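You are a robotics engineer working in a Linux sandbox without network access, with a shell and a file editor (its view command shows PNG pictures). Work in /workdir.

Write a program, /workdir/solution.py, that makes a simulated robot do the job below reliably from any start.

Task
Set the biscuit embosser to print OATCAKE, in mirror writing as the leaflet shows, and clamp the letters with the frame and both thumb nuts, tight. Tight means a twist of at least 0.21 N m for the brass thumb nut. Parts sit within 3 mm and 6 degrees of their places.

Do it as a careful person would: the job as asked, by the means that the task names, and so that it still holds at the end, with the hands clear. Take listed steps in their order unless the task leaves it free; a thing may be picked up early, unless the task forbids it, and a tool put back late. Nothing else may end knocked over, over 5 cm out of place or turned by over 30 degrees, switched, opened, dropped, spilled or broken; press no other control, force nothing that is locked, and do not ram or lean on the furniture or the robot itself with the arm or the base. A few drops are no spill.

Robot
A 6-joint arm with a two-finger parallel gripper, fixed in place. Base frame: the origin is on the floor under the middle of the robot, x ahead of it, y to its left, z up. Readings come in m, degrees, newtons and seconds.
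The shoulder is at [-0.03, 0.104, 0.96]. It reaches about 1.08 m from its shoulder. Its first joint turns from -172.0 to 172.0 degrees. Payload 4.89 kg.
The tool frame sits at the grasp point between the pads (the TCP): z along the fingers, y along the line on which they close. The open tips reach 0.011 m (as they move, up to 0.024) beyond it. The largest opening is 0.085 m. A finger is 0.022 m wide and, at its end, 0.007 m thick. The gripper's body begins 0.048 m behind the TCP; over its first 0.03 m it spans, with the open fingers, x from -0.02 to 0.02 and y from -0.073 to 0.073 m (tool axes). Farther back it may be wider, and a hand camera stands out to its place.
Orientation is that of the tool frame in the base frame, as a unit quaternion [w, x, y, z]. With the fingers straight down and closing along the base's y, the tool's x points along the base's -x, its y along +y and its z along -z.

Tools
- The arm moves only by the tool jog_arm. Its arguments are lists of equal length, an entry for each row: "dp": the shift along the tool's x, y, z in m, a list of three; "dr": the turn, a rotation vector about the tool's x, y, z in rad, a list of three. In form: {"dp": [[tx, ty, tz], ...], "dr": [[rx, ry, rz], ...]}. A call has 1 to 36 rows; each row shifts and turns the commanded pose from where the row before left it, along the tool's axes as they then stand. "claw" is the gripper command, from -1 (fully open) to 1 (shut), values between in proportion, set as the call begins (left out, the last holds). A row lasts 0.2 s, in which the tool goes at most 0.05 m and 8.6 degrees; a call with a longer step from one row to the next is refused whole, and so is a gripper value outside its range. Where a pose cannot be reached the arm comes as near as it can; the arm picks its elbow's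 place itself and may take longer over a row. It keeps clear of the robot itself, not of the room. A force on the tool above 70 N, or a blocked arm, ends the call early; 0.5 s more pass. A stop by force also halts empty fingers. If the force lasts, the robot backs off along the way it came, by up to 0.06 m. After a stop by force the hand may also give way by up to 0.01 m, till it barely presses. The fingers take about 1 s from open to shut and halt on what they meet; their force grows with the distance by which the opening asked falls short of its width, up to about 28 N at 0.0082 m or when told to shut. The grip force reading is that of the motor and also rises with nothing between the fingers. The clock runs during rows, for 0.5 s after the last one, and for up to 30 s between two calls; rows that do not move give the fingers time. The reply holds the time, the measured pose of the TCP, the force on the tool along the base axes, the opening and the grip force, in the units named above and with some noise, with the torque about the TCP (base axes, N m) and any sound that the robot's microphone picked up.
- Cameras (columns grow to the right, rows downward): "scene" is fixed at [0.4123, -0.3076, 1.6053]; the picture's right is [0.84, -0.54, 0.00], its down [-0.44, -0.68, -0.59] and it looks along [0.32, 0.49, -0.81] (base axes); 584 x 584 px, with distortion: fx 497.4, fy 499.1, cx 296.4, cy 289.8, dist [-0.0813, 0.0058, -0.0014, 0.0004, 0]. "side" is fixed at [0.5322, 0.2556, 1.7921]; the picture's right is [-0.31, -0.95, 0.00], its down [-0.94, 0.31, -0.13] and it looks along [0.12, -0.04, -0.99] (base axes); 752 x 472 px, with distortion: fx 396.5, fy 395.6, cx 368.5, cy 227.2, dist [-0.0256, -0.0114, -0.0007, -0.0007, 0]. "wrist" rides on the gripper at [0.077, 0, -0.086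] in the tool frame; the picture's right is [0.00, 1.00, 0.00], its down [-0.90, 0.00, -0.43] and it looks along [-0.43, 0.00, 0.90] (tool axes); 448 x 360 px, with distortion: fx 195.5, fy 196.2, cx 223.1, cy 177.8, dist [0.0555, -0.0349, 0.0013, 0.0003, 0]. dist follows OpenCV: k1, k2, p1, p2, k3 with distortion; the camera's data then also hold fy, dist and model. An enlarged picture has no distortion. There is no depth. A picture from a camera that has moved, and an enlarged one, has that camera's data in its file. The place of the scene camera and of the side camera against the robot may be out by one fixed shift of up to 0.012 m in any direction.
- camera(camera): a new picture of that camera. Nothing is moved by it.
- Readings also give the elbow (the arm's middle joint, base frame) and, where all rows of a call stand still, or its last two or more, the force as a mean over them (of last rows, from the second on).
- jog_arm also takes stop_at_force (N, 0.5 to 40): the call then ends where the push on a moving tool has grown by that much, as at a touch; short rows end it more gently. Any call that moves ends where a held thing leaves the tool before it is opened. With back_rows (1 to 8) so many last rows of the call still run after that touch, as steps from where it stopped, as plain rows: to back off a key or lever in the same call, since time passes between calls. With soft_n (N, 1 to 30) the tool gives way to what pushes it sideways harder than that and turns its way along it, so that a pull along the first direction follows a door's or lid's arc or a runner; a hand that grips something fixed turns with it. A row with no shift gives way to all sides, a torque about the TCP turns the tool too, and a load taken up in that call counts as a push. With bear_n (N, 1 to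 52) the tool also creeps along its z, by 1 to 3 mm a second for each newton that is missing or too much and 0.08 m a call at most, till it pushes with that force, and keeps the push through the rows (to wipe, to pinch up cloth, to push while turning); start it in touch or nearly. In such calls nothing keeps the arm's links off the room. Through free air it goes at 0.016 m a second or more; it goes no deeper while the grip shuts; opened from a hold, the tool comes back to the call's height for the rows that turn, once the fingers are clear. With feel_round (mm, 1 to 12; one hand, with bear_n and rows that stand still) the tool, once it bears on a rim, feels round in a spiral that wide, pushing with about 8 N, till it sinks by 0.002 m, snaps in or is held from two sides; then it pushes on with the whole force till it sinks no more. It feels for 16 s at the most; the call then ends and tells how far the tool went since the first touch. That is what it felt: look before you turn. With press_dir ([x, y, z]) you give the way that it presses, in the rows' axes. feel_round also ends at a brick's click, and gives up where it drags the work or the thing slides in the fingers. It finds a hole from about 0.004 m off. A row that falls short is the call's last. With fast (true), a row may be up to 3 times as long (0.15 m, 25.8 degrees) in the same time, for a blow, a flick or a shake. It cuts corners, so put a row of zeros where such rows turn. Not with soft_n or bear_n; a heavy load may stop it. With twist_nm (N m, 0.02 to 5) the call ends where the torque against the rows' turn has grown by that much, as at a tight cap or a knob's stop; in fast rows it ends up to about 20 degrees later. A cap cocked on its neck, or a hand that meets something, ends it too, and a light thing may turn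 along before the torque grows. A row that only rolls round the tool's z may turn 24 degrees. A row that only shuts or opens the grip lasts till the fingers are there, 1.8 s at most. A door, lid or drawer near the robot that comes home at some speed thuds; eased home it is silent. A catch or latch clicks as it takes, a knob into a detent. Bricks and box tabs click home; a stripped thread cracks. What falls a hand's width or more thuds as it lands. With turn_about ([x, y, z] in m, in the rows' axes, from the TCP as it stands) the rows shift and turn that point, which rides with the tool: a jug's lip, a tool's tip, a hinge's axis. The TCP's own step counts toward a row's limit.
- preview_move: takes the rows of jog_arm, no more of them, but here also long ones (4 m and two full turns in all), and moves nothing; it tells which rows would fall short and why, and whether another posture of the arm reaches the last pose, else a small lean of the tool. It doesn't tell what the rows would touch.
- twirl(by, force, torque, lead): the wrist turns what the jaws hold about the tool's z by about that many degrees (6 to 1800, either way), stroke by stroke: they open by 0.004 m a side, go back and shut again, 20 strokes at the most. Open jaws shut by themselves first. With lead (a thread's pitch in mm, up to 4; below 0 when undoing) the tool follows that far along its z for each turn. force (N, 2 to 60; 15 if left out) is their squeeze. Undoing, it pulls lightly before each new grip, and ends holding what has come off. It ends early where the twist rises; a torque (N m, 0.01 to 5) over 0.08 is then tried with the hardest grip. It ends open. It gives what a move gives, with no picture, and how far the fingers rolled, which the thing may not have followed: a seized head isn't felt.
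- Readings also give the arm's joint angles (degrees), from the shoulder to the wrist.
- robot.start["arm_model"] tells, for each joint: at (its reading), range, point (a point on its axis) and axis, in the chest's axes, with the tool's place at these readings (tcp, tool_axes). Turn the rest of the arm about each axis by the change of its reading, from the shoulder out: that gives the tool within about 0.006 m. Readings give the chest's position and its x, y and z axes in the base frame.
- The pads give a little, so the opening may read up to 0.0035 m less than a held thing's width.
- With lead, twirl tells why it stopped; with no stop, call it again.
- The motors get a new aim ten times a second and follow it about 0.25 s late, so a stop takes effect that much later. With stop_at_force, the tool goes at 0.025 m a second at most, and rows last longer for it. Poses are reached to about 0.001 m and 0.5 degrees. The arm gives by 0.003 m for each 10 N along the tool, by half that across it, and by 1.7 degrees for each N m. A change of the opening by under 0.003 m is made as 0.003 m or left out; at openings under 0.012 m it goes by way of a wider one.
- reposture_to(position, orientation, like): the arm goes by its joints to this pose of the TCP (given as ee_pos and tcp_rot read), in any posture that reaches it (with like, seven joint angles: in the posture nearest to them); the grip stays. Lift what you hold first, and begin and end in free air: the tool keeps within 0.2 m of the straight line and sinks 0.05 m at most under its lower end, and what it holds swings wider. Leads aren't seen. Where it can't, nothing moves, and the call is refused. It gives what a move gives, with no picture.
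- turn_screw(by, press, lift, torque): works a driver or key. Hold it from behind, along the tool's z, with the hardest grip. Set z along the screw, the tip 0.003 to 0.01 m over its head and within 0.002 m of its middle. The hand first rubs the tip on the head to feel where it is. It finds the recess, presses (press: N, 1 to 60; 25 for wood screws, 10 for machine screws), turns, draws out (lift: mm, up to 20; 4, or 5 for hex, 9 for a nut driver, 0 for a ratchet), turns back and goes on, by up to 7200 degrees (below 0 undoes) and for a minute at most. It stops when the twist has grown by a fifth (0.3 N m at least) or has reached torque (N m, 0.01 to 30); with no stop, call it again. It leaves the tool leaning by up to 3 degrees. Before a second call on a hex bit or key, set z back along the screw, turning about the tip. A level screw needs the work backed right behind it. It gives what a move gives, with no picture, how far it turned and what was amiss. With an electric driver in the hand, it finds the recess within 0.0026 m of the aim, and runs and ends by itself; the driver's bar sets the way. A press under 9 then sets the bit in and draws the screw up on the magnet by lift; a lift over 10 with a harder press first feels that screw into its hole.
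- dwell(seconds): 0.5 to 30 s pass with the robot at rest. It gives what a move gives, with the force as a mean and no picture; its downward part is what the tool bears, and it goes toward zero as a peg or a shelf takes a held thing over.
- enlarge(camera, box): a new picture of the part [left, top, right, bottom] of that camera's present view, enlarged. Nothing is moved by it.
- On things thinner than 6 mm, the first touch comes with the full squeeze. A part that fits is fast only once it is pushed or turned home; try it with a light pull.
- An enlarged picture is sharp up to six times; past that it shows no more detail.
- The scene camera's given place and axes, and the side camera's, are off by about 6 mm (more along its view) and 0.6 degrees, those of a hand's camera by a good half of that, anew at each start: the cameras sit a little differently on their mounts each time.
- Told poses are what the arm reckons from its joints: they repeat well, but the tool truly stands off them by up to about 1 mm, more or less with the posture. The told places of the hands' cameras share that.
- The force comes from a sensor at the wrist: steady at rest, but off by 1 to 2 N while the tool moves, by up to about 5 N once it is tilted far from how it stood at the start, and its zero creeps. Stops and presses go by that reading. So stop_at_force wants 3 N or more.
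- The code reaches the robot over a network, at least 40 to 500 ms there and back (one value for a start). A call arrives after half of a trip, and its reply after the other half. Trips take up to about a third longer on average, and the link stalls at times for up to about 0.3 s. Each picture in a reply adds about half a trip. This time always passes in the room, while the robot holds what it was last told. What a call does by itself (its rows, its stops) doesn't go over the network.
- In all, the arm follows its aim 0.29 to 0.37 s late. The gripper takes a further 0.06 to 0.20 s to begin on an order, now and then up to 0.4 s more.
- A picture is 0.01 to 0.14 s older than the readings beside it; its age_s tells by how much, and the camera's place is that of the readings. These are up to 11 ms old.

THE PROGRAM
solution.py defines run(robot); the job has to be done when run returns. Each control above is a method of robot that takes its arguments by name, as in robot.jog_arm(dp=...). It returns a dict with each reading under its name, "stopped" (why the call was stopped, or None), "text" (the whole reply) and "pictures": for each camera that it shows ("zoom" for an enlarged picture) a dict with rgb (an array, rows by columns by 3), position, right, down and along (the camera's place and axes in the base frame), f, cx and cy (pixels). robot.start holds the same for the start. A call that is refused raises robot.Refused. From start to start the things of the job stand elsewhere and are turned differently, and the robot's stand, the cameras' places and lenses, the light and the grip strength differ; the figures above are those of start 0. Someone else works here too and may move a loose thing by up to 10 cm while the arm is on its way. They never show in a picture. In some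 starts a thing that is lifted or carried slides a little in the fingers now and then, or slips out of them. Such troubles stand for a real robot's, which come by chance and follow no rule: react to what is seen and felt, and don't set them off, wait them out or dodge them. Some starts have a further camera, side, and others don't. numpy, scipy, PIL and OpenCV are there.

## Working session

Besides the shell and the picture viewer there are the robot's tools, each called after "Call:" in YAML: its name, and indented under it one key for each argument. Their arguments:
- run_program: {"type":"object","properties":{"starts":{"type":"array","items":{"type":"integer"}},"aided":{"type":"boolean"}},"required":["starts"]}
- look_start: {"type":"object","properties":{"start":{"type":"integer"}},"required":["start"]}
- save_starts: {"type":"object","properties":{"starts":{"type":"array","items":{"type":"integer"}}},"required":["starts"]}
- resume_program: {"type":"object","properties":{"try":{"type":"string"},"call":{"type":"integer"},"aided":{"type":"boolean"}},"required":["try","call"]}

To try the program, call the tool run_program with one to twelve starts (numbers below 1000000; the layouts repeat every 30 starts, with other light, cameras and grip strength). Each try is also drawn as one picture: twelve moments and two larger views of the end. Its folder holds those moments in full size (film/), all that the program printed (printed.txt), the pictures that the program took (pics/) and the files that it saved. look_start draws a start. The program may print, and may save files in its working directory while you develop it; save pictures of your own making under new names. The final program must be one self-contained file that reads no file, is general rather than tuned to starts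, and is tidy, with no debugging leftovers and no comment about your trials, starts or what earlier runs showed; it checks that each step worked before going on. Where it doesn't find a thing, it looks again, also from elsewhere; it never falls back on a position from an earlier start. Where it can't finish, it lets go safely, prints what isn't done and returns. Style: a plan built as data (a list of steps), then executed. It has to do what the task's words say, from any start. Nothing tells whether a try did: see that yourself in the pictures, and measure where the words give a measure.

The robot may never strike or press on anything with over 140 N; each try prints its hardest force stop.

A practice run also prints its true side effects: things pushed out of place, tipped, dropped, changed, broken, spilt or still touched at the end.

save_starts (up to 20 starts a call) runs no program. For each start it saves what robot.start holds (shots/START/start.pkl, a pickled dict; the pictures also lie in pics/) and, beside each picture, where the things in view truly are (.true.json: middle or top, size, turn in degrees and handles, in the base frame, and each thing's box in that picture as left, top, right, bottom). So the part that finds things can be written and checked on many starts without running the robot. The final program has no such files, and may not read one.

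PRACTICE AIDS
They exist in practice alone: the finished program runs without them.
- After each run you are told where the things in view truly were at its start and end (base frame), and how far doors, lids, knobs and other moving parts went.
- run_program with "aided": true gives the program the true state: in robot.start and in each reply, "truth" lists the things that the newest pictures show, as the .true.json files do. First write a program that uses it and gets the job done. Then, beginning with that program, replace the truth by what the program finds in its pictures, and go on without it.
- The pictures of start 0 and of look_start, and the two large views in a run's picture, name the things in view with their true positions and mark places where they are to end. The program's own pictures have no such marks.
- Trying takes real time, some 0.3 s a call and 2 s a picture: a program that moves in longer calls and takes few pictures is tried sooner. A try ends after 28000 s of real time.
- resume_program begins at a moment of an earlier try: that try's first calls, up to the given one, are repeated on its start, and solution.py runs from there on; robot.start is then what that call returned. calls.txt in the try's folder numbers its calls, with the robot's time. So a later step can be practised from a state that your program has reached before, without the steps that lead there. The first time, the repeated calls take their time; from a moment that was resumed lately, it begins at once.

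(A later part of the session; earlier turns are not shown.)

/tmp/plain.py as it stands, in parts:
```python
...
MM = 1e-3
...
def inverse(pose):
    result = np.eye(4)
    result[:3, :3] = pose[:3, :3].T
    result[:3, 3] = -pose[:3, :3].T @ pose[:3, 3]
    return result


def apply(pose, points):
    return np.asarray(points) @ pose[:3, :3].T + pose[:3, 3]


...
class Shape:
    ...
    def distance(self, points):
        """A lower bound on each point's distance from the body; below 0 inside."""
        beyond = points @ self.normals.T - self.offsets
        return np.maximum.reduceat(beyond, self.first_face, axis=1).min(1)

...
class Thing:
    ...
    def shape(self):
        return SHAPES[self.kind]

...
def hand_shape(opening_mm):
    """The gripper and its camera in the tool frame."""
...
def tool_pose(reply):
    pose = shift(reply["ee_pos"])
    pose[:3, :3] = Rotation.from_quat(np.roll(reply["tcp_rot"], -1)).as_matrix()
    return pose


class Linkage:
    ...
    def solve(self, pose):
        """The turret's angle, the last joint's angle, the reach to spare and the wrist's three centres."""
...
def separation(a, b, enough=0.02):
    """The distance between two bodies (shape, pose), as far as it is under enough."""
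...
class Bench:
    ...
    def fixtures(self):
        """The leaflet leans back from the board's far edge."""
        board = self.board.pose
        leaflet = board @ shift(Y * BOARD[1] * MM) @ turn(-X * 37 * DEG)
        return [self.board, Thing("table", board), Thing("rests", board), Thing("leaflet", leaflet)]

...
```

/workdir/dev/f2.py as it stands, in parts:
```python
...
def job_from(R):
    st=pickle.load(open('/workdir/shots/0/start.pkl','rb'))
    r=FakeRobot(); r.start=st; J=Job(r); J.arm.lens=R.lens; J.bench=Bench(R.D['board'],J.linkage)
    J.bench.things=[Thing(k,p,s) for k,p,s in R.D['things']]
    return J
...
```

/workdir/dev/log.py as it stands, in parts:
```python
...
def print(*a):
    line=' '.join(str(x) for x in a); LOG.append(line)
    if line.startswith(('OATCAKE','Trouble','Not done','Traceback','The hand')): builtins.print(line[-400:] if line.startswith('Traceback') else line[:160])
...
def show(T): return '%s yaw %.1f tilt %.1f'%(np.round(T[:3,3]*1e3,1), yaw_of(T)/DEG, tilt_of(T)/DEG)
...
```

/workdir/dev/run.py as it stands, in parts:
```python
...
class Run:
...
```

Call:
run_program:
  starts: [105,93,111,112,113,114,115,116,117,118,119,109]

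```text
start 105: the program ran to its end; ended at 1587 s after 905 calls; force stops 0; side effects: none; picture: runs/030_start105/film.png
truly, at the start (base frame, m): embosser bed middle [0.839, 0.134, 0.774], turned 87.0 degrees; letter o block middle [0.758, 0.175, 0.766], turned -177.0 degrees; letter a block middle [0.82, -0.248, 0.766], turned -64.0 degrees; letter t block middle [0.787, 0.349, 0.765], turned 4.0 degrees; letter c block middle [0.763, 0.106, 0.766], turned 108.0 degrees; letter a block middle [0.603, 0.14, 0.762], turned -96.0 degrees; letter k block middle [0.592, 0.191, 0.755], turned 87.0 degrees; letter e block middle [0.893, -0.244, 0.766], turned 23.0 degrees; clamp frame middle [0.675, 0.1, 0.767], turned -90.0 degrees; brass thumb nut middle [0.632, 0.31, 0.758], turned -165.0 degrees; brass thumb nut middle [0.642, -0.078, 0.758], turned -128.0 degrees; gooseberry pot middle [0.5, -0.577, 0.763], turned -90.0 degrees; raspberry pot middle [0.575, -0.577, 0.763], turned -90.0 degrees; lemon curd pot middle [0.425, -0.577, 0.763], turned -90.0 degrees; plum pot middle [0.65, -0.577, 0.763], turned -90.0 degrees; apricot pot middle [0.725, -0.577, 0.763], turned -90.0 degrees
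truly, at the end (base frame, m): embosser bed middle [0.838, 0.134, 0.774], turned 87.0 degrees; letter o block middle [0.835, 0.056, 0.777], turned -93.0 degrees; letter a block middle [0.84, 0.16, 0.777], turned -93.0 degrees; letter t block middle [0.837, 0.108, 0.777], turned -93.0 degrees; letter c block middle [0.839, 0.134, 0.777], turned -93.0 degrees; letter a block middle [0.836, 0.082, 0.777], turned -93.0 degrees; letter k block middle [0.841, 0.186, 0.777], turned -93.0 degrees; letter e block middle [0.843, 0.212, 0.777], turned -93.0 degrees; clamp frame middle [0.838, 0.133, 0.775], turned -93.0 degrees; brass thumb nut middle [0.844, 0.246, 0.786], turned -146.0 degrees; brass thumb nut middle [0.833, 0.022, 0.786], turned 81.0 degrees; blue prep board middle [0.785, 0.1, 0.752], turned -90.0 degrees; letter l block middle [0.765, -0.1, 0.766], turned -81.0 degrees; embosser leaflet middle [1.058, 0.1, 0.873], turned -90.0 degrees; letter r block middle [0.855, 0.37, 0.766], turned -94.0 degrees
truly, parts that move: counter bell button slides from 0 (shut) to 4 (open) mm: -0 at the start, -0 to -0 on the way, -0 at the end
OATCAKE is set and clamped; the nuts took 0.32 and 0.31 N m

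start 93: the program ran to its end; ended at 1127 s after 745 calls; force stops 0; side effects: none; picture: runs/030_start93/film.png
truly, at the start (base frame, m): embosser bed middle [0.915, 0.1, 0.774], turned -90.0 degrees; letter o block middle [0.998, 0.196, 0.766], turned 52.0 degrees; letter a block middle [0.844, -0.221, 0.766], turned 64.0 degrees; letter t block middle [0.879, 0.417, 0.765], turned -81.0 degrees; letter c block middle [0.989, 0.005, 0.766], turned 4.0 degrees; letter a block middle [0.689, -0.197, 0.756], turned -88.0 degrees; letter k block middle [0.783, 0.372, 0.765], turned -62.0 degrees; letter e block middle [0.951, -0.123, 0.766], turned -129.0 degrees; clamp frame middle [0.775, 0.1, 0.767], turned -90.0 degrees; brass thumb nut middle [0.692, 0.317, 0.748], turned -78.0 degrees; brass thumb nut middle [0.676, -0.081, 0.748], turned -165.0 degrees; blue prep board middle [0.885, 0.1, 0.752], turned -90.0 degrees; letter l block middle [0.865, -0.1, 0.766], turned -81.0 degrees
truly, at the end (base frame, m): embosser bed middle [0.914, 0.1, 0.774], turned -90.0 degrees; letter o block middle [0.914, 0.022, 0.777], turned 89.0 degrees; letter a block middle [0.914, 0.049, 0.777], turned -91.0 degrees; letter t block middle [0.915, 0.075, 0.777], turned -90.0 degrees; letter c block middle [0.915, 0.101, 0.777], turned -90.0 degrees; letter a block middle [0.915, 0.126, 0.777], turned -91.0 degrees; letter k block middle [0.915, 0.153, 0.777], turned -91.0 degrees; letter e block middle [0.915, 0.178, 0.777], turned -90.0 degrees; clamp frame middle [0.914, 0.1, 0.775], turned -91.0 degrees; brass thumb nut middle [0.915, 0.212, 0.786], turned -65.0 degrees; brass thumb nut middle [0.914, -0.012, 0.786], turned -94.0 degrees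; letter l block middle [0.865, -0.1, 0.766], turned -81.0 degrees; blue prep board middle [0.885, 0.1, 0.752], turned -90.0 degrees; embosser leaflet middle [1.159, 0.09, 0.873], turned -90.0 degrees; letter r block middle [0.955, 0.37, 0.766], turned -94.0 degrees
truly, parts that move: next customer button slides from 0 (shut) to 4 (open) mm: -0 at the start, -0 to -0 on the way, -0 at the end
Trouble at 'put the right nut on its stud': the arm was stopped on its way (stopped in row 1: the held thing left the tool; the commanded pose is now the measur
OATCAKE is set and clamped; the nuts took 0.38 and 0.36 N m

start 111: the program ran to its end; ended at 1451 s after 726 calls; force stops 0; side effects: none; picture: runs/030_start111/film.png
truly, at the start (base frame, m): embosser bed middle [0.874, 0.173, 0.774], turned 87.0 degrees; letter o block middle [0.915, 0.363, 0.766], turned -60.0 degrees; letter a block middle [0.911, -0.028, 0.766], turned 154.0 degrees; letter t block middle [0.925, 0.455, 0.765], turned -94.0 degrees; letter c block middle [0.783, 0.076, 0.766], turned 9.0 degrees; letter a block middle [0.653, -0.138, 0.766], turned 19.0 degrees; letter k block middle [0.588, 0.433, 0.751], turned -32.0 degrees; letter e block middle [0.847, -0.111, 0.766], turned 141.0 degrees; clamp frame middle [0.675, 0.2, 0.767], turned -90.0 degrees; brass thumb nut middle [0.717, 0.482, 0.758], turned 85.0 degrees; brass thumb nut middle [0.588, -0.032, 0.748], turned -12.0 degrees
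truly, at the end (base frame, m): embosser bed middle [0.873, 0.173, 0.774], turned 86.0 degrees; letter o block middle [0.868, 0.095, 0.778], turned -94.0 degrees; letter a block middle [0.87, 0.121, 0.777], turned -94.0 degrees; letter t block middle [0.871, 0.147, 0.777], turned -93.0 degrees; letter c block middle [0.873, 0.173, 0.778], turned -93.0 degrees; letter a block middle [0.875, 0.199, 0.777], turned -94.0 degrees; letter k block middle [0.876, 0.225, 0.777], turned -93.0 degrees; letter e block middle [0.878, 0.25, 0.777], turned -94.0 degrees; clamp frame middle [0.873, 0.173, 0.775], turned -94.0 degrees; brass thumb nut middle [0.88, 0.285, 0.786], turned 136.0 degrees; brass thumb nut middle [0.866, 0.061, 0.786], turned -62.0 degrees; letter l block middle [0.765, 0.0, 0.766], turned -81.0 degrees; blue prep board middle [0.785, 0.2, 0.752], turned -90.0 degrees; embosser leaflet middle [1.058, 0.2, 0.873], turned -90.0 degrees
truly, parts that move: counter bell button slides from 0 (shut) to 4 (open) mm: -0 at the start, -0 to -0 on the way, -0 at the end
OATCAKE is set and clamped; the nuts took 0.48 and 0.37 N m

start 112: the program ran to its end; ended at 1112 s after 727 calls; force stops 0; side effects: none; picture: runs/030_start112/film.png
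truly, at the start (base frame, m): embosser bed middle [0.915, 0.1, 0.774], turned -90.0 degrees; letter o block middle [1.02, 0.134, 0.766], turned -2.0 degrees; letter a block middle [0.876, -0.254, 0.766], turned 84.0 degrees; letter t block middle [1.017, 0.372, 0.765], turned 167.0 degrees; letter c block middle [0.977, -0.028, 0.766], turned 147.0 degrees; letter a block middle [0.84, -0.019, 0.766], turned -113.0 degrees; letter k block middle [0.809, 0.371, 0.765], turned -160.0 degrees; letter e block middle [0.942, -0.267, 0.766], turned -108.0 degrees; clamp frame middle [0.775, 0.1, 0.767], turned -90.0 degrees; brass thumb nut middle [0.692, 0.273, 0.748], turned 25.0 degrees; brass thumb nut middle [0.698, -0.006, 0.748], turned 103.0 degrees; blue prep board middle [0.885, 0.1, 0.752], turned -90.0 degrees
truly, at the end (base frame, m): embosser bed middle [0.913, 0.1, 0.774], turned -90.0 degrees; letter o block middle [0.913, 0.022, 0.777], turned 89.0 degrees; letter a block middle [0.914, 0.125, 0.777], turned -90.0 degrees; letter t block middle [0.913, 0.073, 0.777], turned -90.0 degrees; letter c block middle [0.914, 0.099, 0.777], turned -90.0 degrees; letter a block middle [0.913, 0.047, 0.777], turned -90.0 degrees; letter k block middle [0.914, 0.151, 0.777], turned -91.0 degrees; letter e block middle [0.914, 0.177, 0.777], turned -90.0 degrees; clamp frame middle [0.913, 0.099, 0.775], turned -91.0 degrees; brass thumb nut middle [0.914, 0.212, 0.786], turned 53.0 degrees; brass thumb nut middle [0.913, -0.012, 0.786], turned -54.0 degrees; letter l block middle [0.865, -0.1, 0.766], turned -81.0 degrees; blue prep board middle [0.885, 0.1, 0.752], turned -90.0 degrees; embosser leaflet middle [1.158, 0.1, 0.873], turned -90.0 degrees; letter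 r block middle [0.955, 0.37, 0.766], turned -94.0 degrees
truly, parts that move: ticket lever turns from 0 (shut) to 55 (open) degrees: -0 at the start, -0 to -0 on the way, -0 at the end
OATCAKE is set and clamped; the nuts took 0.36 and 0.36 N m

start 113: the program ran to its end; ended at 1156 s after 727 calls; force stops 0; side effects: none; picture: runs/030_start113/film.png
truly, at the start (base frame, m): embosser bed middle [0.783, 0.08, 0.774], turned 97.0 degrees; letter o block middle [0.849, 0.265, 0.766], turned 84.0 degrees; letter a block middle [0.803, -0.239, 0.766], turned -137.0 degrees; letter t block middle [0.745, 0.363, 0.765], turned 82.0 degrees; letter c block middle [0.909, 0.048, 0.766], turned 126.0 degrees; letter a block middle [0.622, -0.108, 0.766], turned -34.0 degrees; letter k block middle [0.69, 0.47, 0.765], turned 112.0 degrees; letter e block middle [0.922, -0.198, 0.766], turned 9.0 degrees; clamp frame middle [0.675, 0.1, 0.767], turned -90.0 degrees; brass thumb nut middle [0.598, 0.277, 0.748], turned -113.0 degrees; brass thumb nut middle [0.729, -0.228, 0.758], turned -78.0 degrees; blue prep board middle [0.785, 0.1, 0.752], turned -90.0 degrees; letter l block middle [0.765, -0.1, 0.766], turned -81.0 degrees
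truly, at the end (base frame, m): embosser bed middle [0.782, 0.08, 0.774], turned 97.0 degrees; letter o block middle [0.792, 0.003, 0.777], turned 97.0 degrees; letter a block middle [0.779, 0.106, 0.777], turned -83.0 degrees; letter t block middle [0.786, 0.055, 0.777], turned -83.0 degrees; letter c block middle [0.783, 0.08, 0.777], turned -83.0 degrees; letter a block middle [0.789, 0.029, 0.777], turned -83.0 degrees; letter k block middle [0.776, 0.132, 0.777], turned -83.0 degrees; letter e block middle [0.773, 0.158, 0.777], turned -83.0 degrees; clamp frame middle [0.782, 0.08, 0.775], turned -83.0 degrees; brass thumb nut middle [0.768, 0.191, 0.786], turned 113.0 degrees; brass thumb nut middle [0.796, -0.031, 0.786], turned 164.0 degrees; letter l block middle [0.765, -0.1, 0.766], turned -81.0 degrees; blue prep board middle [0.785, 0.1, 0.752], turned -90.0 degrees; embosser leaflet middle [1.058, 0.1, 0.873], turned -90.0 degrees
truly, parts that move: ticket lever turns from 0 (shut) to 55 (open) degrees: -0 at the start, -0 to -0 on the way, -0 at the end; counter bell button slides from 0 (shut) to 4 (open) mm: -0 at the start, -0 to -0 on the way, -0 at the end; next customer button slides from 0 (shut) to 4 (open) mm: -0 at the start, -0 to -0 on the way, -0 at the end
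Trouble at 'set letter 6, K': the K is not where it was
OATCAKE is set and clamped; the nuts took 0.41 and 0.38 N m

start 114: the program ran to its end; ended at 1113 s after 728 calls; force stops 0; side effects: none; picture: runs/030_start114/film.png
truly, at the start (base frame, m): embosser bed middle [0.852, 0.193, 0.774], turned -118.0 degrees; letter o block middle [0.796, 0.385, 0.766], turned -169.0 degrees; letter a block middle [0.872, -0.159, 0.766], turned -90.0 degrees; letter t block middle [0.77, 0.568, 0.765], turned -145.0 degrees; letter c block middle [0.825, -0.001, 0.766], turned -104.0 degrees; letter a block middle [0.581, 0.105, 0.756], turned 121.0 degrees; letter k block middle [0.718, 0.516, 0.765], turned 88.0 degrees; letter e block middle [0.875, -0.1, 0.766], turned 130.0 degrees; clamp frame middle [0.675, 0.2, 0.767], turned -90.0 degrees; brass thumb nut middle [0.581, 0.374, 0.748], turned -165.0 degrees; brass thumb nut middle [0.705, -0.145, 0.758], turned 88.0 degrees; letter l block middle [0.765, 0.0, 0.766], turned -81.0 degrees; blue prep board middle [0.785, 0.2, 0.752], turned -90.0 degrees
truly, at the end (base frame, m): embosser bed middle [0.852, 0.193, 0.774], turned -118.0 degrees; letter o block middle [0.815, 0.124, 0.777], turned -118.0 degrees; letter a block middle [0.865, 0.216, 0.777], turned -118.0 degrees; letter t block middle [0.84, 0.17, 0.777], turned -118.0 degrees; letter c block middle [0.852, 0.193, 0.777], turned -118.0 degrees; letter a block middle [0.828, 0.147, 0.777], turned -118.0 degrees; letter k block middle [0.877, 0.238, 0.777], turned -118.0 degrees; letter e block middle [0.89, 0.261, 0.777], turned -118.0 degrees; clamp frame middle [0.853, 0.194, 0.775], turned -119.0 degrees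; brass thumb nut middle [0.905, 0.292, 0.786], turned 158.0 degrees; brass thumb nut middle [0.799, 0.095, 0.786], turned -76.0 degrees; letter l block middle [0.765, 0.0, 0.766], turned -81.0 degrees; blue prep board middle [0.785, 0.2, 0.752], turned -90.0 degrees; embosser leaflet middle [1.058, 0.2, 0.873], turned -90.0 degrees
truly, parts that move: counter bell button slides from 0 (shut) to 4 (open) mm: -0 at the start, -0 to -0 on the way, -0 at the end
Trouble at 'set letter 6, K': the K has slipped from the fingers
OATCAKE is set and clamped; the nuts took 0.38 and 0.36 N m

start 115: the program ran to its end; ended at 1508 s after 784 calls; force stops 0; side effects: none; picture: runs/030_start115/film.png
truly, at the start (base frame, m): embosser bed middle [0.958, 0.139, 0.774], turned 108.0 degrees; letter o block middle [0.865, 0.215, 0.766], turned -174.0 degrees; letter a block middle [0.93, -0.239, 0.766], turned 69.0 degrees; letter t block middle [0.842, 0.13, 0.765], turned -132.0 degrees; letter c block middle [0.947, -0.053, 0.766], turned -154.0 degrees; letter a block middle [0.684, -0.179, 0.751], turned -171.0 degrees; letter k block middle [0.69, 0.38, 0.755], turned 75.0 degrees; letter e block middle [0.924, -0.138, 0.766], turned 108.0 degrees; clamp frame middle [0.775, 0.1, 0.767], turned -90.0 degrees; brass thumb nut middle [0.761, 0.381, 0.758], turned 141.0 degrees; brass thumb nut middle [0.834, -0.251, 0.758], turned 86.0 degrees; lemon curd pot middle [0.525, -0.577, 0.763], turned -90.0 degrees; gooseberry pot middle [0.6, -0.577, 0.763], turned -90.0 degrees; raspberry pot middle [0.675, -0.577, 0.763], turned -90.0 degrees
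truly, at the end (base frame, m): embosser bed middle [0.937, 0.135, 0.774], turned 100.0 degrees; letter o block middle [0.951, 0.059, 0.777], turned 100.0 degrees; letter a block middle [0.946, 0.084, 0.777], turned -80.0 degrees; letter t block middle [0.942, 0.11, 0.777], turned -80.0 degrees; letter c block middle [0.937, 0.135, 0.777], turned -80.0 degrees; letter a block middle [0.932, 0.161, 0.777], turned -80.0 degrees; letter k block middle [0.928, 0.187, 0.777], turned -80.0 degrees; letter e block middle [0.923, 0.212, 0.777], turned -80.0 degrees; clamp frame middle [0.937, 0.135, 0.775], turned -80.0 degrees; brass thumb nut middle [0.917, 0.246, 0.786], turned 176.0 degrees; brass thumb nut middle [0.956, 0.025, 0.786], turned -35.0 degrees; blue prep board middle [0.885, 0.1, 0.752], turned -90.0 degrees; letter l block middle [0.865, -0.1, 0.766], turned -81.0 degrees; embosser leaflet middle [1.158, 0.1, 0.873], turned -90.0 degrees; letter r block middle [0.955, 0.37, 0.766], turned -94.0 degrees
truly, parts that move: ticket lever turns from 0 (shut) to 55 (open) degrees: -0 at the start, -0 to -0 on the way, -0 at the end
Trouble at 'set letter 3, T': the fingers did not close on the T as they should
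Trouble at 'put the right nut on its stud': the nut has slipped from the fingers
OATCAKE is set and clamped; the nuts took 0.39 and 0.38 N m

start 116: the program ran to its end; ended at 1265 s after 714 calls; force stops 0; side effects: none; picture: runs/030_start116/film.png
truly, at the start (base frame, m): embosser bed middle [0.739, 0.053, 0.774], turned -84.0 degrees; letter o block middle [0.816, 0.059, 0.766], turned -108.0 degrees; letter a block middle [0.886, -0.25, 0.766], turned -178.0 degrees; letter t block middle [0.73, 0.289, 0.765], turned 20.0 degrees; letter c block middle [0.865, -0.147, 0.766], turned -103.0 degrees; letter a block middle [0.599, -0.292, 0.766], turned -71.0 degrees; letter k block middle [0.567, 0.38, 0.765], turned -86.0 degrees; letter e block middle [0.719, -0.197, 0.766], turned -159.0 degrees; clamp frame middle [0.625, 0.05, 0.767], turned -90.0 degrees; brass thumb nut middle [0.68, 0.308, 0.758], turned 147.0 degrees; brass thumb nut middle [0.532, -0.045, 0.748], turned 111.0 degrees
truly, at the end (base frame, m): embosser bed middle [0.739, 0.055, 0.774], turned -85.0 degrees; letter o block middle [0.747, -0.023, 0.777], turned -85.0 degrees; letter a block middle [0.744, 0.003, 0.777], turned -85.0 degrees; letter t block middle [0.742, 0.03, 0.777], turned -85.0 degrees; letter c block middle [0.739, 0.056, 0.777], turned -85.0 degrees; letter a block middle [0.737, 0.081, 0.777], turned -85.0 degrees; letter k block middle [0.735, 0.107, 0.777], turned -85.0 degrees; letter e block middle [0.733, 0.133, 0.777], turned -85.0 degrees; clamp frame middle [0.74, 0.055, 0.775], turned -85.0 degrees; brass thumb nut middle [0.729, 0.167, 0.786], turned -175.0 degrees; brass thumb nut middle [0.749, -0.056, 0.786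], turned -26.0 degrees; blue prep board middle [0.735, 0.05, 0.752], turned -90.0 degrees; letter l block middle [0.715, -0.15, 0.766], turned -81.0 degrees; embosser leaflet middle [1.01, 0.052, 0.873], turned -90.0 degrees; letter r block middle [0.805, 0.32, 0.766], turned -94.0 degrees
truly, parts that move: ticket lever turns from 0 (shut) to 55 (open) degrees: -0 at the start, -0 to -0 on the way, -0 at the end; counter bell button slides from 0 (shut) to 4 (open) mm: -0 at the start, -0 to -0 on the way, -0 at the end; queue back button slides from 0 (shut) to 4 (open) mm: -0 at the start, -0 to -0 on the way, -0 at the end
OATCAKE is set and clamped; the nuts took 0.37 and 0.36 N m

start 117: the program ran to its end; ended at 1157 s after 714 calls; force stops 0; side effects: none; picture: runs/030_start117/film.png
truly, at the start (base frame, m): embosser bed middle [0.81, 0.056, 0.774], turned 90.0 degrees; letter o block middle [0.926, 0.056, 0.766], turned 49.0 degrees; letter a block middle [0.764, -0.267, 0.766], turned 11.0 degrees; letter t block middle [0.928, 0.359, 0.765], turned -72.0 degrees; letter c block middle [0.871, -0.028, 0.766], turned 88.0 degrees; letter a block middle [0.693, -0.263, 0.766], turned -105.0 degrees; letter k block middle [0.722, 0.278, 0.765], turned -74.0 degrees; letter e block middle [0.891, -0.207, 0.766], turned -53.0 degrees; clamp frame middle [0.675, 0.1, 0.767], turned -90.0 degrees; brass thumb nut middle [0.729, 0.451, 0.758], turned -41.0 degrees; brass thumb nut middle [0.714, -0.075, 0.758], turned 169.0 degrees; letter l block middle [0.765, -0.1, 0.766], turned -81.0 degrees; blue prep board middle [0.785, 0.1, 0.752], turned -90.0 degrees
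truly, at the end (base frame, m): embosser bed middle [0.81, 0.056, 0.774], turned 89.0 degrees; letter o block middle [0.809, -0.022, 0.777], turned 89.0 degrees; letter a block middle [0.809, 0.004, 0.777], turned -91.0 degrees; letter t block middle [0.809, 0.03, 0.777], turned -91.0 degrees; letter c block middle [0.81, 0.056, 0.777], turned -91.0 degrees; letter a block middle [0.81, 0.082, 0.777], turned -91.0 degrees; letter k block middle [0.81, 0.108, 0.777], turned -91.0 degrees; letter e block middle [0.811, 0.134, 0.777], turned -91.0 degrees; clamp frame middle [0.81, 0.055, 0.775], turned -91.0 degrees; brass thumb nut middle [0.811, 0.168, 0.786], turned -29.0 degrees; brass thumb nut middle [0.808, -0.056, 0.786], turned 45.0 degrees; letter l block middle [0.765, -0.1, 0.766], turned -81.0 degrees; blue prep board middle [0.785, 0.1, 0.752], turned -90.0 degrees; embosser leaflet middle [1.058, 0.1, 0.873], turned -90.0 degrees
truly, parts that move: counter bell button slides from 0 (shut) to 4 (open) mm: -0 at the start, -0 to -0 on the way, -0 at the end; next customer button slides from 0 (shut) to 4 (open) mm: -0 at the start, -0 to -0 on the way, -0 at the end
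OATCAKE is set and clamped; the nuts took 0.37 and 0.38 N m

start 118: the program ran to its end; ended at 1358 s after 741 calls; force stops 0; side effects: none; picture: runs/030_start118/film.png
truly, at the start (base frame, m): embosser bed middle [0.865, 0.2, 0.774], turned -90.0 degrees; letter o block middle [0.929, 0.209, 0.766], turned 72.0 degrees; letter a block middle [0.814, -0.163, 0.766], turned 86.0 degrees; letter t block middle [0.8, 0.244, 0.765], turned 167.0 degrees; letter c block middle [0.93, 0.015, 0.766], turned -158.0 degrees; letter a block middle [0.639, 0.155, 0.751], turned -28.0 degrees; letter k block middle [0.782, 0.106, 0.765], turned 31.0 degrees; letter e block middle [0.873, -0.128, 0.766], turned 78.0 degrees; clamp frame middle [0.725, 0.2, 0.767], turned -90.0 degrees; brass thumb nut middle [0.737, 0.518, 0.758], turned -179.0 degrees; brass thumb nut middle [0.675, -0.005, 0.758], turned 149.0 degrees
truly, at the end (base frame, m): embosser bed middle [0.865, 0.2, 0.774], turned -90.0 degrees; letter o block middle [0.865, 0.122, 0.777], turned 90.0 degrees; letter a block middle [0.865, 0.148, 0.777], turned -90.0 degrees; letter t block middle [0.865, 0.174, 0.777], turned -90.0 degrees; letter c block middle [0.865, 0.2, 0.777], turned -90.0 degrees; letter a block middle [0.865, 0.226, 0.777], turned -90.0 degrees; letter k block middle [0.865, 0.252, 0.777], turned -90.0 degrees; letter e block middle [0.865, 0.278, 0.777], turned -90.0 degrees; clamp frame middle [0.865, 0.201, 0.775], turned -90.0 degrees; brass thumb nut middle [0.865, 0.312, 0.786], turned -161.0 degrees; brass thumb nut middle [0.864, 0.088, 0.786], turned -7.0 degrees; letter l block middle [0.815, 0.0, 0.766], turned -81.0 degrees; blue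 prep board middle [0.835, 0.2, 0.752], turned -90.0 degrees; embosser leaflet middle [1.108, 0.2, 0.873], turned -90.0 degrees
truly, parts that move: counter bell button slides from 0 (shut) to 4 (open) mm: -0 at the start, -0 to -0 on the way, -0 at the end
Trouble at 'set letter 2, A': the A is not where it was
OATCAKE is set and clamped; the nuts took 0.38 and 0.38 N m

start 119: the program ran to its end; ended at 1586 s after 762 calls; force stops 0; side effects: none; picture: runs/030_start119/film.png
truly, at the start (base frame, m): embosser bed middle [0.815, 0.15, 0.774], turned -90.0 degrees; letter o block middle [0.928, 0.147, 0.766], turned -141.0 degrees; letter a block middle [0.947, -0.146, 0.766], turned 131.0 degrees; letter t block middle [0.843, 0.482, 0.765], turned -161.0 degrees; letter c block middle [0.82, -0.039, 0.766], turned 143.0 degrees; letter a block middle [0.579, -0.087, 0.756], turned -164.0 degrees; letter k block middle [0.677, 0.401, 0.765], turned -48.0 degrees; letter e block middle [0.892, -0.167, 0.766], turned -176.0 degrees; clamp frame middle [0.675, 0.15, 0.767], turned -90.0 degrees; brass thumb nut middle [0.606, 0.347, 0.752], turned 148.0 degrees; brass thumb nut middle [0.576, 0.004, 0.748], turned 101.0 degrees; letter l block middle [0.765, -0.05, 0.766], turned -81.0 degrees; blue prep board middle [0.785, 0.15, 0.752], turned -90.0 degrees
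truly, at the end (base frame, m): embosser bed middle [0.815, 0.15, 0.774], turned -90.0 degrees; letter o block middle [0.815, 0.072, 0.777], turned -91.0 degrees; letter a block middle [0.815, 0.098, 0.777], turned -90.0 degrees; letter t block middle [0.815, 0.124, 0.777], turned -90.0 degrees; letter c block middle [0.815, 0.15, 0.777], turned -90.0 degrees; letter a block middle [0.815, 0.176, 0.777], turned -90.0 degrees; letter k block middle [0.815, 0.202, 0.777], turned -90.0 degrees; letter e block middle [0.816, 0.228, 0.777], turned -91.0 degrees; clamp frame middle [0.815, 0.149, 0.775], turned -91.0 degrees; brass thumb nut middle [0.815, 0.262, 0.786], turned 150.0 degrees; brass thumb nut middle [0.814, 0.038, 0.786], turned -51.0 degrees; letter l block middle [0.765, -0.05, 0.766], turned -81.0 degrees; blue prep board middle [0.785, 0.15, 0.752], turned -90.0 degrees; embosser leaflet middle [1.058, 0.15, 0.873], turned -90.0 degrees
truly, parts that move: counter bell button slides from 0 (shut) to 4 (open) mm: -0 at the start, -0 to -0 on the way, -0 at the end; next customer button slides from 0 (shut) to 4 (open) mm: -0 at the start, -0 to -0 on the way, -0 at the end
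OATCAKE is set and clamped; the nuts took 0.37 and 0.38 N m

start 109: the program ran to its end; ended at 1354 s after 689 calls; force stops 0; side effects: none; picture: runs/030_start109/film.png
truly, at the start (base frame, m): embosser bed middle [0.765, 0.25, 0.774], turned -90.0 degrees; letter o block middle [0.855, 0.428, 0.766], turned 122.0 degrees; letter a block middle [0.841, -0.046, 0.766], turned 109.0 degrees; letter t block middle [0.738, 0.605, 0.765], turned 34.0 degrees; letter c block middle [0.83, 0.374, 0.766], turned 149.0 degrees; letter a block middle [0.613, -0.113, 0.766], turned -21.0 degrees; letter k block middle [0.532, 0.473, 0.755], turned 54.0 degrees; letter e block middle [0.829, -0.095, 0.766], turned 88.0 degrees; clamp frame middle [0.625, 0.25, 0.767], turned -90.0 degrees; brass thumb nut middle [0.657, 0.592, 0.758], turned 96.0 degrees; brass thumb nut middle [0.679, -0.002, 0.758], turned 25.0 degrees; letter l block middle [0.715, 0.05, 0.766], turned -81.0 degrees; blue prep board middle [0.735, 0.25, 0.752], turned -90.0 degrees
truly, at the end (base frame, m): embosser bed middle [0.764, 0.25, 0.774], turned -90.0 degrees; letter o block middle [0.764, 0.172, 0.777], turned 90.0 degrees; letter a block middle [0.764, 0.197, 0.777], turned -90.0 degrees; letter t block middle [0.764, 0.224, 0.777], turned -90.0 degrees; letter c block middle [0.764, 0.249, 0.777], turned -90.0 degrees; letter a block middle [0.764, 0.276, 0.777], turned -90.0 degrees; letter k block middle [0.764, 0.301, 0.777], turned -90.0 degrees; letter e block middle [0.764, 0.327, 0.777], turned -90.0 degrees; clamp frame middle [0.764, 0.25, 0.775], turned -90.0 degrees; brass thumb nut middle [0.764, 0.362, 0.786], turned 109.0 degrees;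 brass thumb nut middle [0.764, 0.138, 0.786], turned -115.0 degrees; letter l block middle [0.715, 0.05, 0.766], turned -81.0 degrees; blue prep board middle [0.735, 0.25, 0.752], turned -90.0 degrees; embosser leaflet middle [1.009, 0.235, 0.873], turned -90.0 degrees
truly, parts that move: ticket lever turns from 0 (shut) to 55 (open) degrees: -0 at the start, -0 to -0 on the way, -0 at the end; counter bell button slides from 0 (shut) to 4 (open) mm: -0 at the start, -0 to -0 on the way, -0 at the end
OATCAKE is set and clamped; the nuts took 0.36 and 0.36 N m
```

```bash
cd /workdir/dev && cat > lf.py <<'E'
from f2 import *
import sys
for name in sys.argv[1:]:
    R=Run(name); J=job_from(R); b=J.bench; L=b.fixtures[3]
    rows=[]
    for i,c in enumerate(R.D['calls']):
        if not c.get('ee_pos'): continue
        T=tool_pose(c); w=J.linkage.solve(T)[3]
        d=separation((hand_shape(round(c['gripper_width']/MM)),T),L.body,0.1)
        dw=L.shape.distance(apply(inverse(L.pose),w)).min()
        rows.append((i+1,d,dw,c['t'],T,c['wrist_force']))
    print(name)
    for r in sorted(rows,key=lambda r:r[1])[:5]: print('  hand',r[0],'t%.0f'%r[3],'%.3f %.3f'%r[1:3],show(r[4]),r[5])
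    for r in sorted(rows,key=lambda r:r[2])[:5]: print('  wrist',r[0],'t%.0f'%r[3],'%.3f %.3f'%r[1:3],show(r[4]),r[5])
E
python3 lf.py 030_start109 030_start93 030_start116 030_start112 030_start117; ls ../runs/030_start109/film
```

```text
030_start109
  hand 92 t196 0.026 0.209 [855.4 428.  787.3] yaw 122.10 tilt 179.89 [-0.1, -0.1, 0.6]
  hand 93 t197 0.029 0.208 [855.7 428.2 787.2] yaw 122.10 tilt 179.77 [0.4, 0.0, 0.5]
  hand 174 t351 0.034 0.229 [830.5 373.1 787.3] yaw 149.51 tilt 179.53 [0.4, -0.1, 0.6]
  hand 71 t152 0.035 0.221 [841.7 -47.1 787.6] yaw 109.38 tilt 179.74 [0.0, 0.3, 0.9]
  hand 72 t154 0.035 0.222 [840.8 -47.7 788. ] yaw 109.38 tilt 179.84 [0.5, 0.4, 0.5]
  wrist 93 t197 0.029 0.208 [855.7 428.2 787.2] yaw 122.10 tilt 179.77 [0.4, 0.0, 0.5]
  wrist 92 t196 0.026 0.209 [855.4 428.  787.3] yaw 122.10 tilt 179.89 [-0.1, -0.1, 0.6]
  wrist 94 t199 0.036 0.216 [855.3 428.1 799.1] yaw 122.10 tilt 179.77 [0.0, 0.3, -0.1]
  wrist 71 t152 0.035 0.221 [841.7 -47.1 787.6] yaw 109.38 tilt 179.74 [0.0, 0.3, 0.9]
  wrist 72 t154 0.035 0.222 [840.8 -47.7 788. ] yaw 109.38 tilt 179.84 [0.5, 0.4, 0.5]
030_start93
  hand 93 t157 0.033 0.255 [991.6 188.9 789.2] yaw -128.17 tilt 160.16 [-0.7, 0.0, 0.2]
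  hand 94 t159 0.036 0.255 [991.6 189.  789.2] yaw -128.15 tilt 160.21 [-0.6, 0.3, 0.7]
  hand 207 t318 0.040 0.258 [985.    4.6 788.8] yaw -175.74 tilt 170.01 [0.2, -0.4, 0.9]
  hand 206 t316 0.041 0.258 [985.    4.6 788.6] yaw -175.29 tilt 170.12 [0.0, -0.8, 0.0]
  hand 95 t160 0.043 0.262 [991.5 188.9 801. ] yaw -128.17 tilt 160.16 [-0.6, -0.3, -0.3]
  wrist 129 t209 0.050 0.254 [ 951.1 -122.   788.1] yaw -128.66 tilt 179.89 [-0.3, 0.5, -0.5]
  wrist 130 t211 0.051 0.254 [ 951.  -122.   788.1] yaw -128.66 tilt 179.89 [-0.4, 0.5, -0.4]
  wrist 93 t157 0.033 0.255 [991.6 188.9 789.2] yaw -128.17 tilt 160.16 [-0.7, 0.0, 0.2]
  wrist 94 t159 0.036 0.255 [991.6 189.  789.2] yaw -128.15 tilt 160.21 [-0.6, 0.3, 0.7]
  wrist 206 t316 0.041 0.258 [985.    4.6 788.6] yaw -175.29 tilt 170.12 [0.0, -0.8, 0.0]
030_start116
  hand 203 t374 0.017 0.201 [ 864.5 -148.1  788.5] yaw 76.68 tilt 179.84 [-0.6, -0.1, 0.3]
  hand 204 t376 0.019 0.201 [ 864.5 -148.1  788.5] yaw 76.68 tilt 179.84 [-0.4, -0.3, 0.8]
  hand 66 t134 0.019 0.183 [ 886.5 -250.   787.7] yaw -177.82 tilt 179.68 [-0.1, 0.0, 0.1]
  hand 67 t136 0.020 0.183 [ 886.5 -250.   787.8] yaw -177.82 tilt 179.74 [-0.3, -0.1, 0.3]
  hand 68 t137 0.020 0.190 [ 886.4 -250.1  799. ] yaw -177.82 tilt 179.68 [-0.5, -0.5, -0.8]
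  wrist 66 t134 0.019 0.183 [ 886.5 -250.   787.7] yaw -177.82 tilt 179.68 [-0.1, 0.0, 0.1]
  wrist 67 t136 0.020 0.183 [ 886.5 -250.   787.8] yaw -177.82 tilt 179.74 [-0.3, -0.1, 0.3]
  wrist 68 t137 0.020 0.190 [ 886.4 -250.1  799. ] yaw -177.82 tilt 179.68 [-0.5, -0.5, -0.8]
  wrist 203 t374 0.017 0.201 [ 864.5 -148.1  788.5] yaw 76.68 tilt 179.84 [-0.6, -0.1, 0.3]
  wrist 204 t376 0.019 0.201 [ 864.5 -148.1  788.5] yaw 76.68 tilt 179.84 [-0.4, -0.3, 0.8]
030_start112
  hand 93 t146 0.035 0.265 [1009.9  134.2  789.1] yaw 178.06 tilt 159.83 [-0.3, 0.0, 0.9]
  hand 92 t144 0.036 0.265 [1009.9  134.1  788.8] yaw 178.06 tilt 159.83 [-0.4, 0.1, 0.6]
  hand 202 t314 0.039 0.261 [974.9 -25.9 788.6] yaw 147.61 tilt 169.84 [-0.4, -0.4, 0.2]
  hand 203 t315 0.039 0.261 [974.9 -25.9 788.8] yaw 147.61 tilt 169.84 [-0.4, -0.5, 0.4]
  hand 37 t68 0.040 0.295 [1000.7  376.2  788.5] yaw 167.05 tilt 141.91 [0.6, 0.6, 0.6]
  wrist 202 t314 0.039 0.261 [974.9 -25.9 788.6] yaw 147.61 tilt 169.84 [-0.4, -0.4, 0.2]
  wrist 203 t315 0.039 0.261 [974.9 -25.9 788.8] yaw 147.61 tilt 169.84 [-0.4, -0.5, 0.4]
  wrist 92 t144 0.036 0.265 [1009.9  134.1  788.8] yaw 178.06 tilt 159.83 [-0.4, 0.1, 0.6]
  wrist 93 t146 0.035 0.265 [1009.9  134.2  789.1] yaw 178.06 tilt 159.83 [-0.3, 0.0, 0.9]
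  wrist 204 t316 0.049 0.268 [974.7 -25.9 800.4] yaw 147.61 tilt 169.84 [0.0, 0.1, 0.3]
030_start117
  hand 92 t156 0.012 0.192 [925.8  55.8 786.1] yaw -131.23 tilt 179.74 [-0.6, -0.4, -0.1]
  hand 93 t158 0.016 0.192 [925.9  55.8 786.4] yaw -131.23 tilt 179.74 [-0.5, -0.7, -0.1]
  hand 36 t70 0.018 0.223 [923.8 356.7 784.1] yaw -162.20 tilt 170.03 [-0.5, -0.5, 0.2]
  hand 38 t72 0.019 0.229 [923.8 357.6 795.6] yaw -162.23 tilt 170.09 [-0.6, -0.6, -0.6]
  hand 37 t71 0.020 0.223 [923.4 357.6 784.4] yaw -162.23 tilt 170.09 [-0.7, 0.0, 0.0]
  wrist 92 t156 0.012 0.192 [925.8  55.8 786.1] yaw -131.23 tilt 179.74 [-0.6, -0.4, -0.1]
  wrist 93 t158 0.016 0.192 [925.9  55.8 786.4] yaw -131.23 tilt 179.74 [-0.5, -0.7, -0.1]
  wrist 94 t159 0.023 0.200 [925.6  55.8 798.2] yaw -131.23 tilt 179.74 [-0.6, -0.4, -0.4]
  wrist 91 t154 0.034 0.216 [926.3  56.  823. ] yaw -130.71 tilt 179.66 [-0.2, -0.1, -0.1]
  wrist 89 t152 0.040 0.219 [925.6  55.9 832. ] yaw -130.20 tilt 179.49 [-0.8, -0.1, -0.5]
00_0s.png
01_40s.png
02_96s.png
03_138s.png
04_217s.png
05_303s.png
06_474s.png
07_655s.png
08_809s.png
09_946s.png
10_1164s.png
11_1354s.png
```

View /workdir/runs/030_start109/film.png

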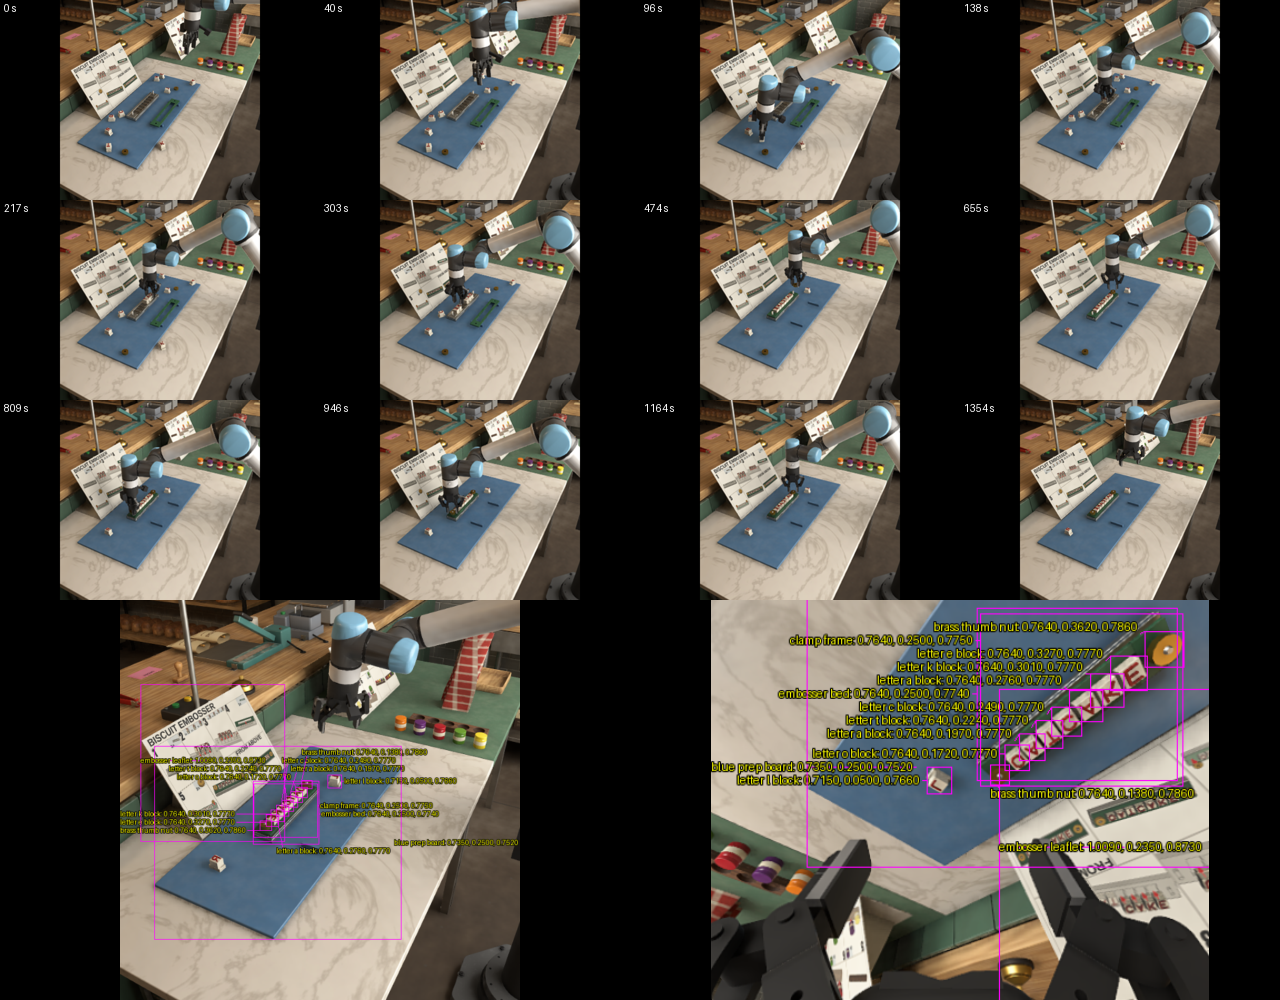

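```bash
cd /workdir/runs && python3 - <<'E'
import cv2,glob,numpy as np
ims=[]
for r in ('030_start109','030_start93'):
    f=sorted(glob.glob(r+'/film/*.png')); a,b=cv2.imread(f[0]),cv2.imread(f[-1])
    ims.append(np.hstack([a,np.clip(cv2.absdiff(a,b).astype(int)*4,0,255).astype(np.uint8)]))
w=max(i.shape[1] for i in ims)
cv2.imwrite('/workdir/dev/a.png',np.vstack([np.pad(i,((0,0),(0,w-i.shape[1]),(0,0))) for i in ims]))
E
```

```text
(no output)
```

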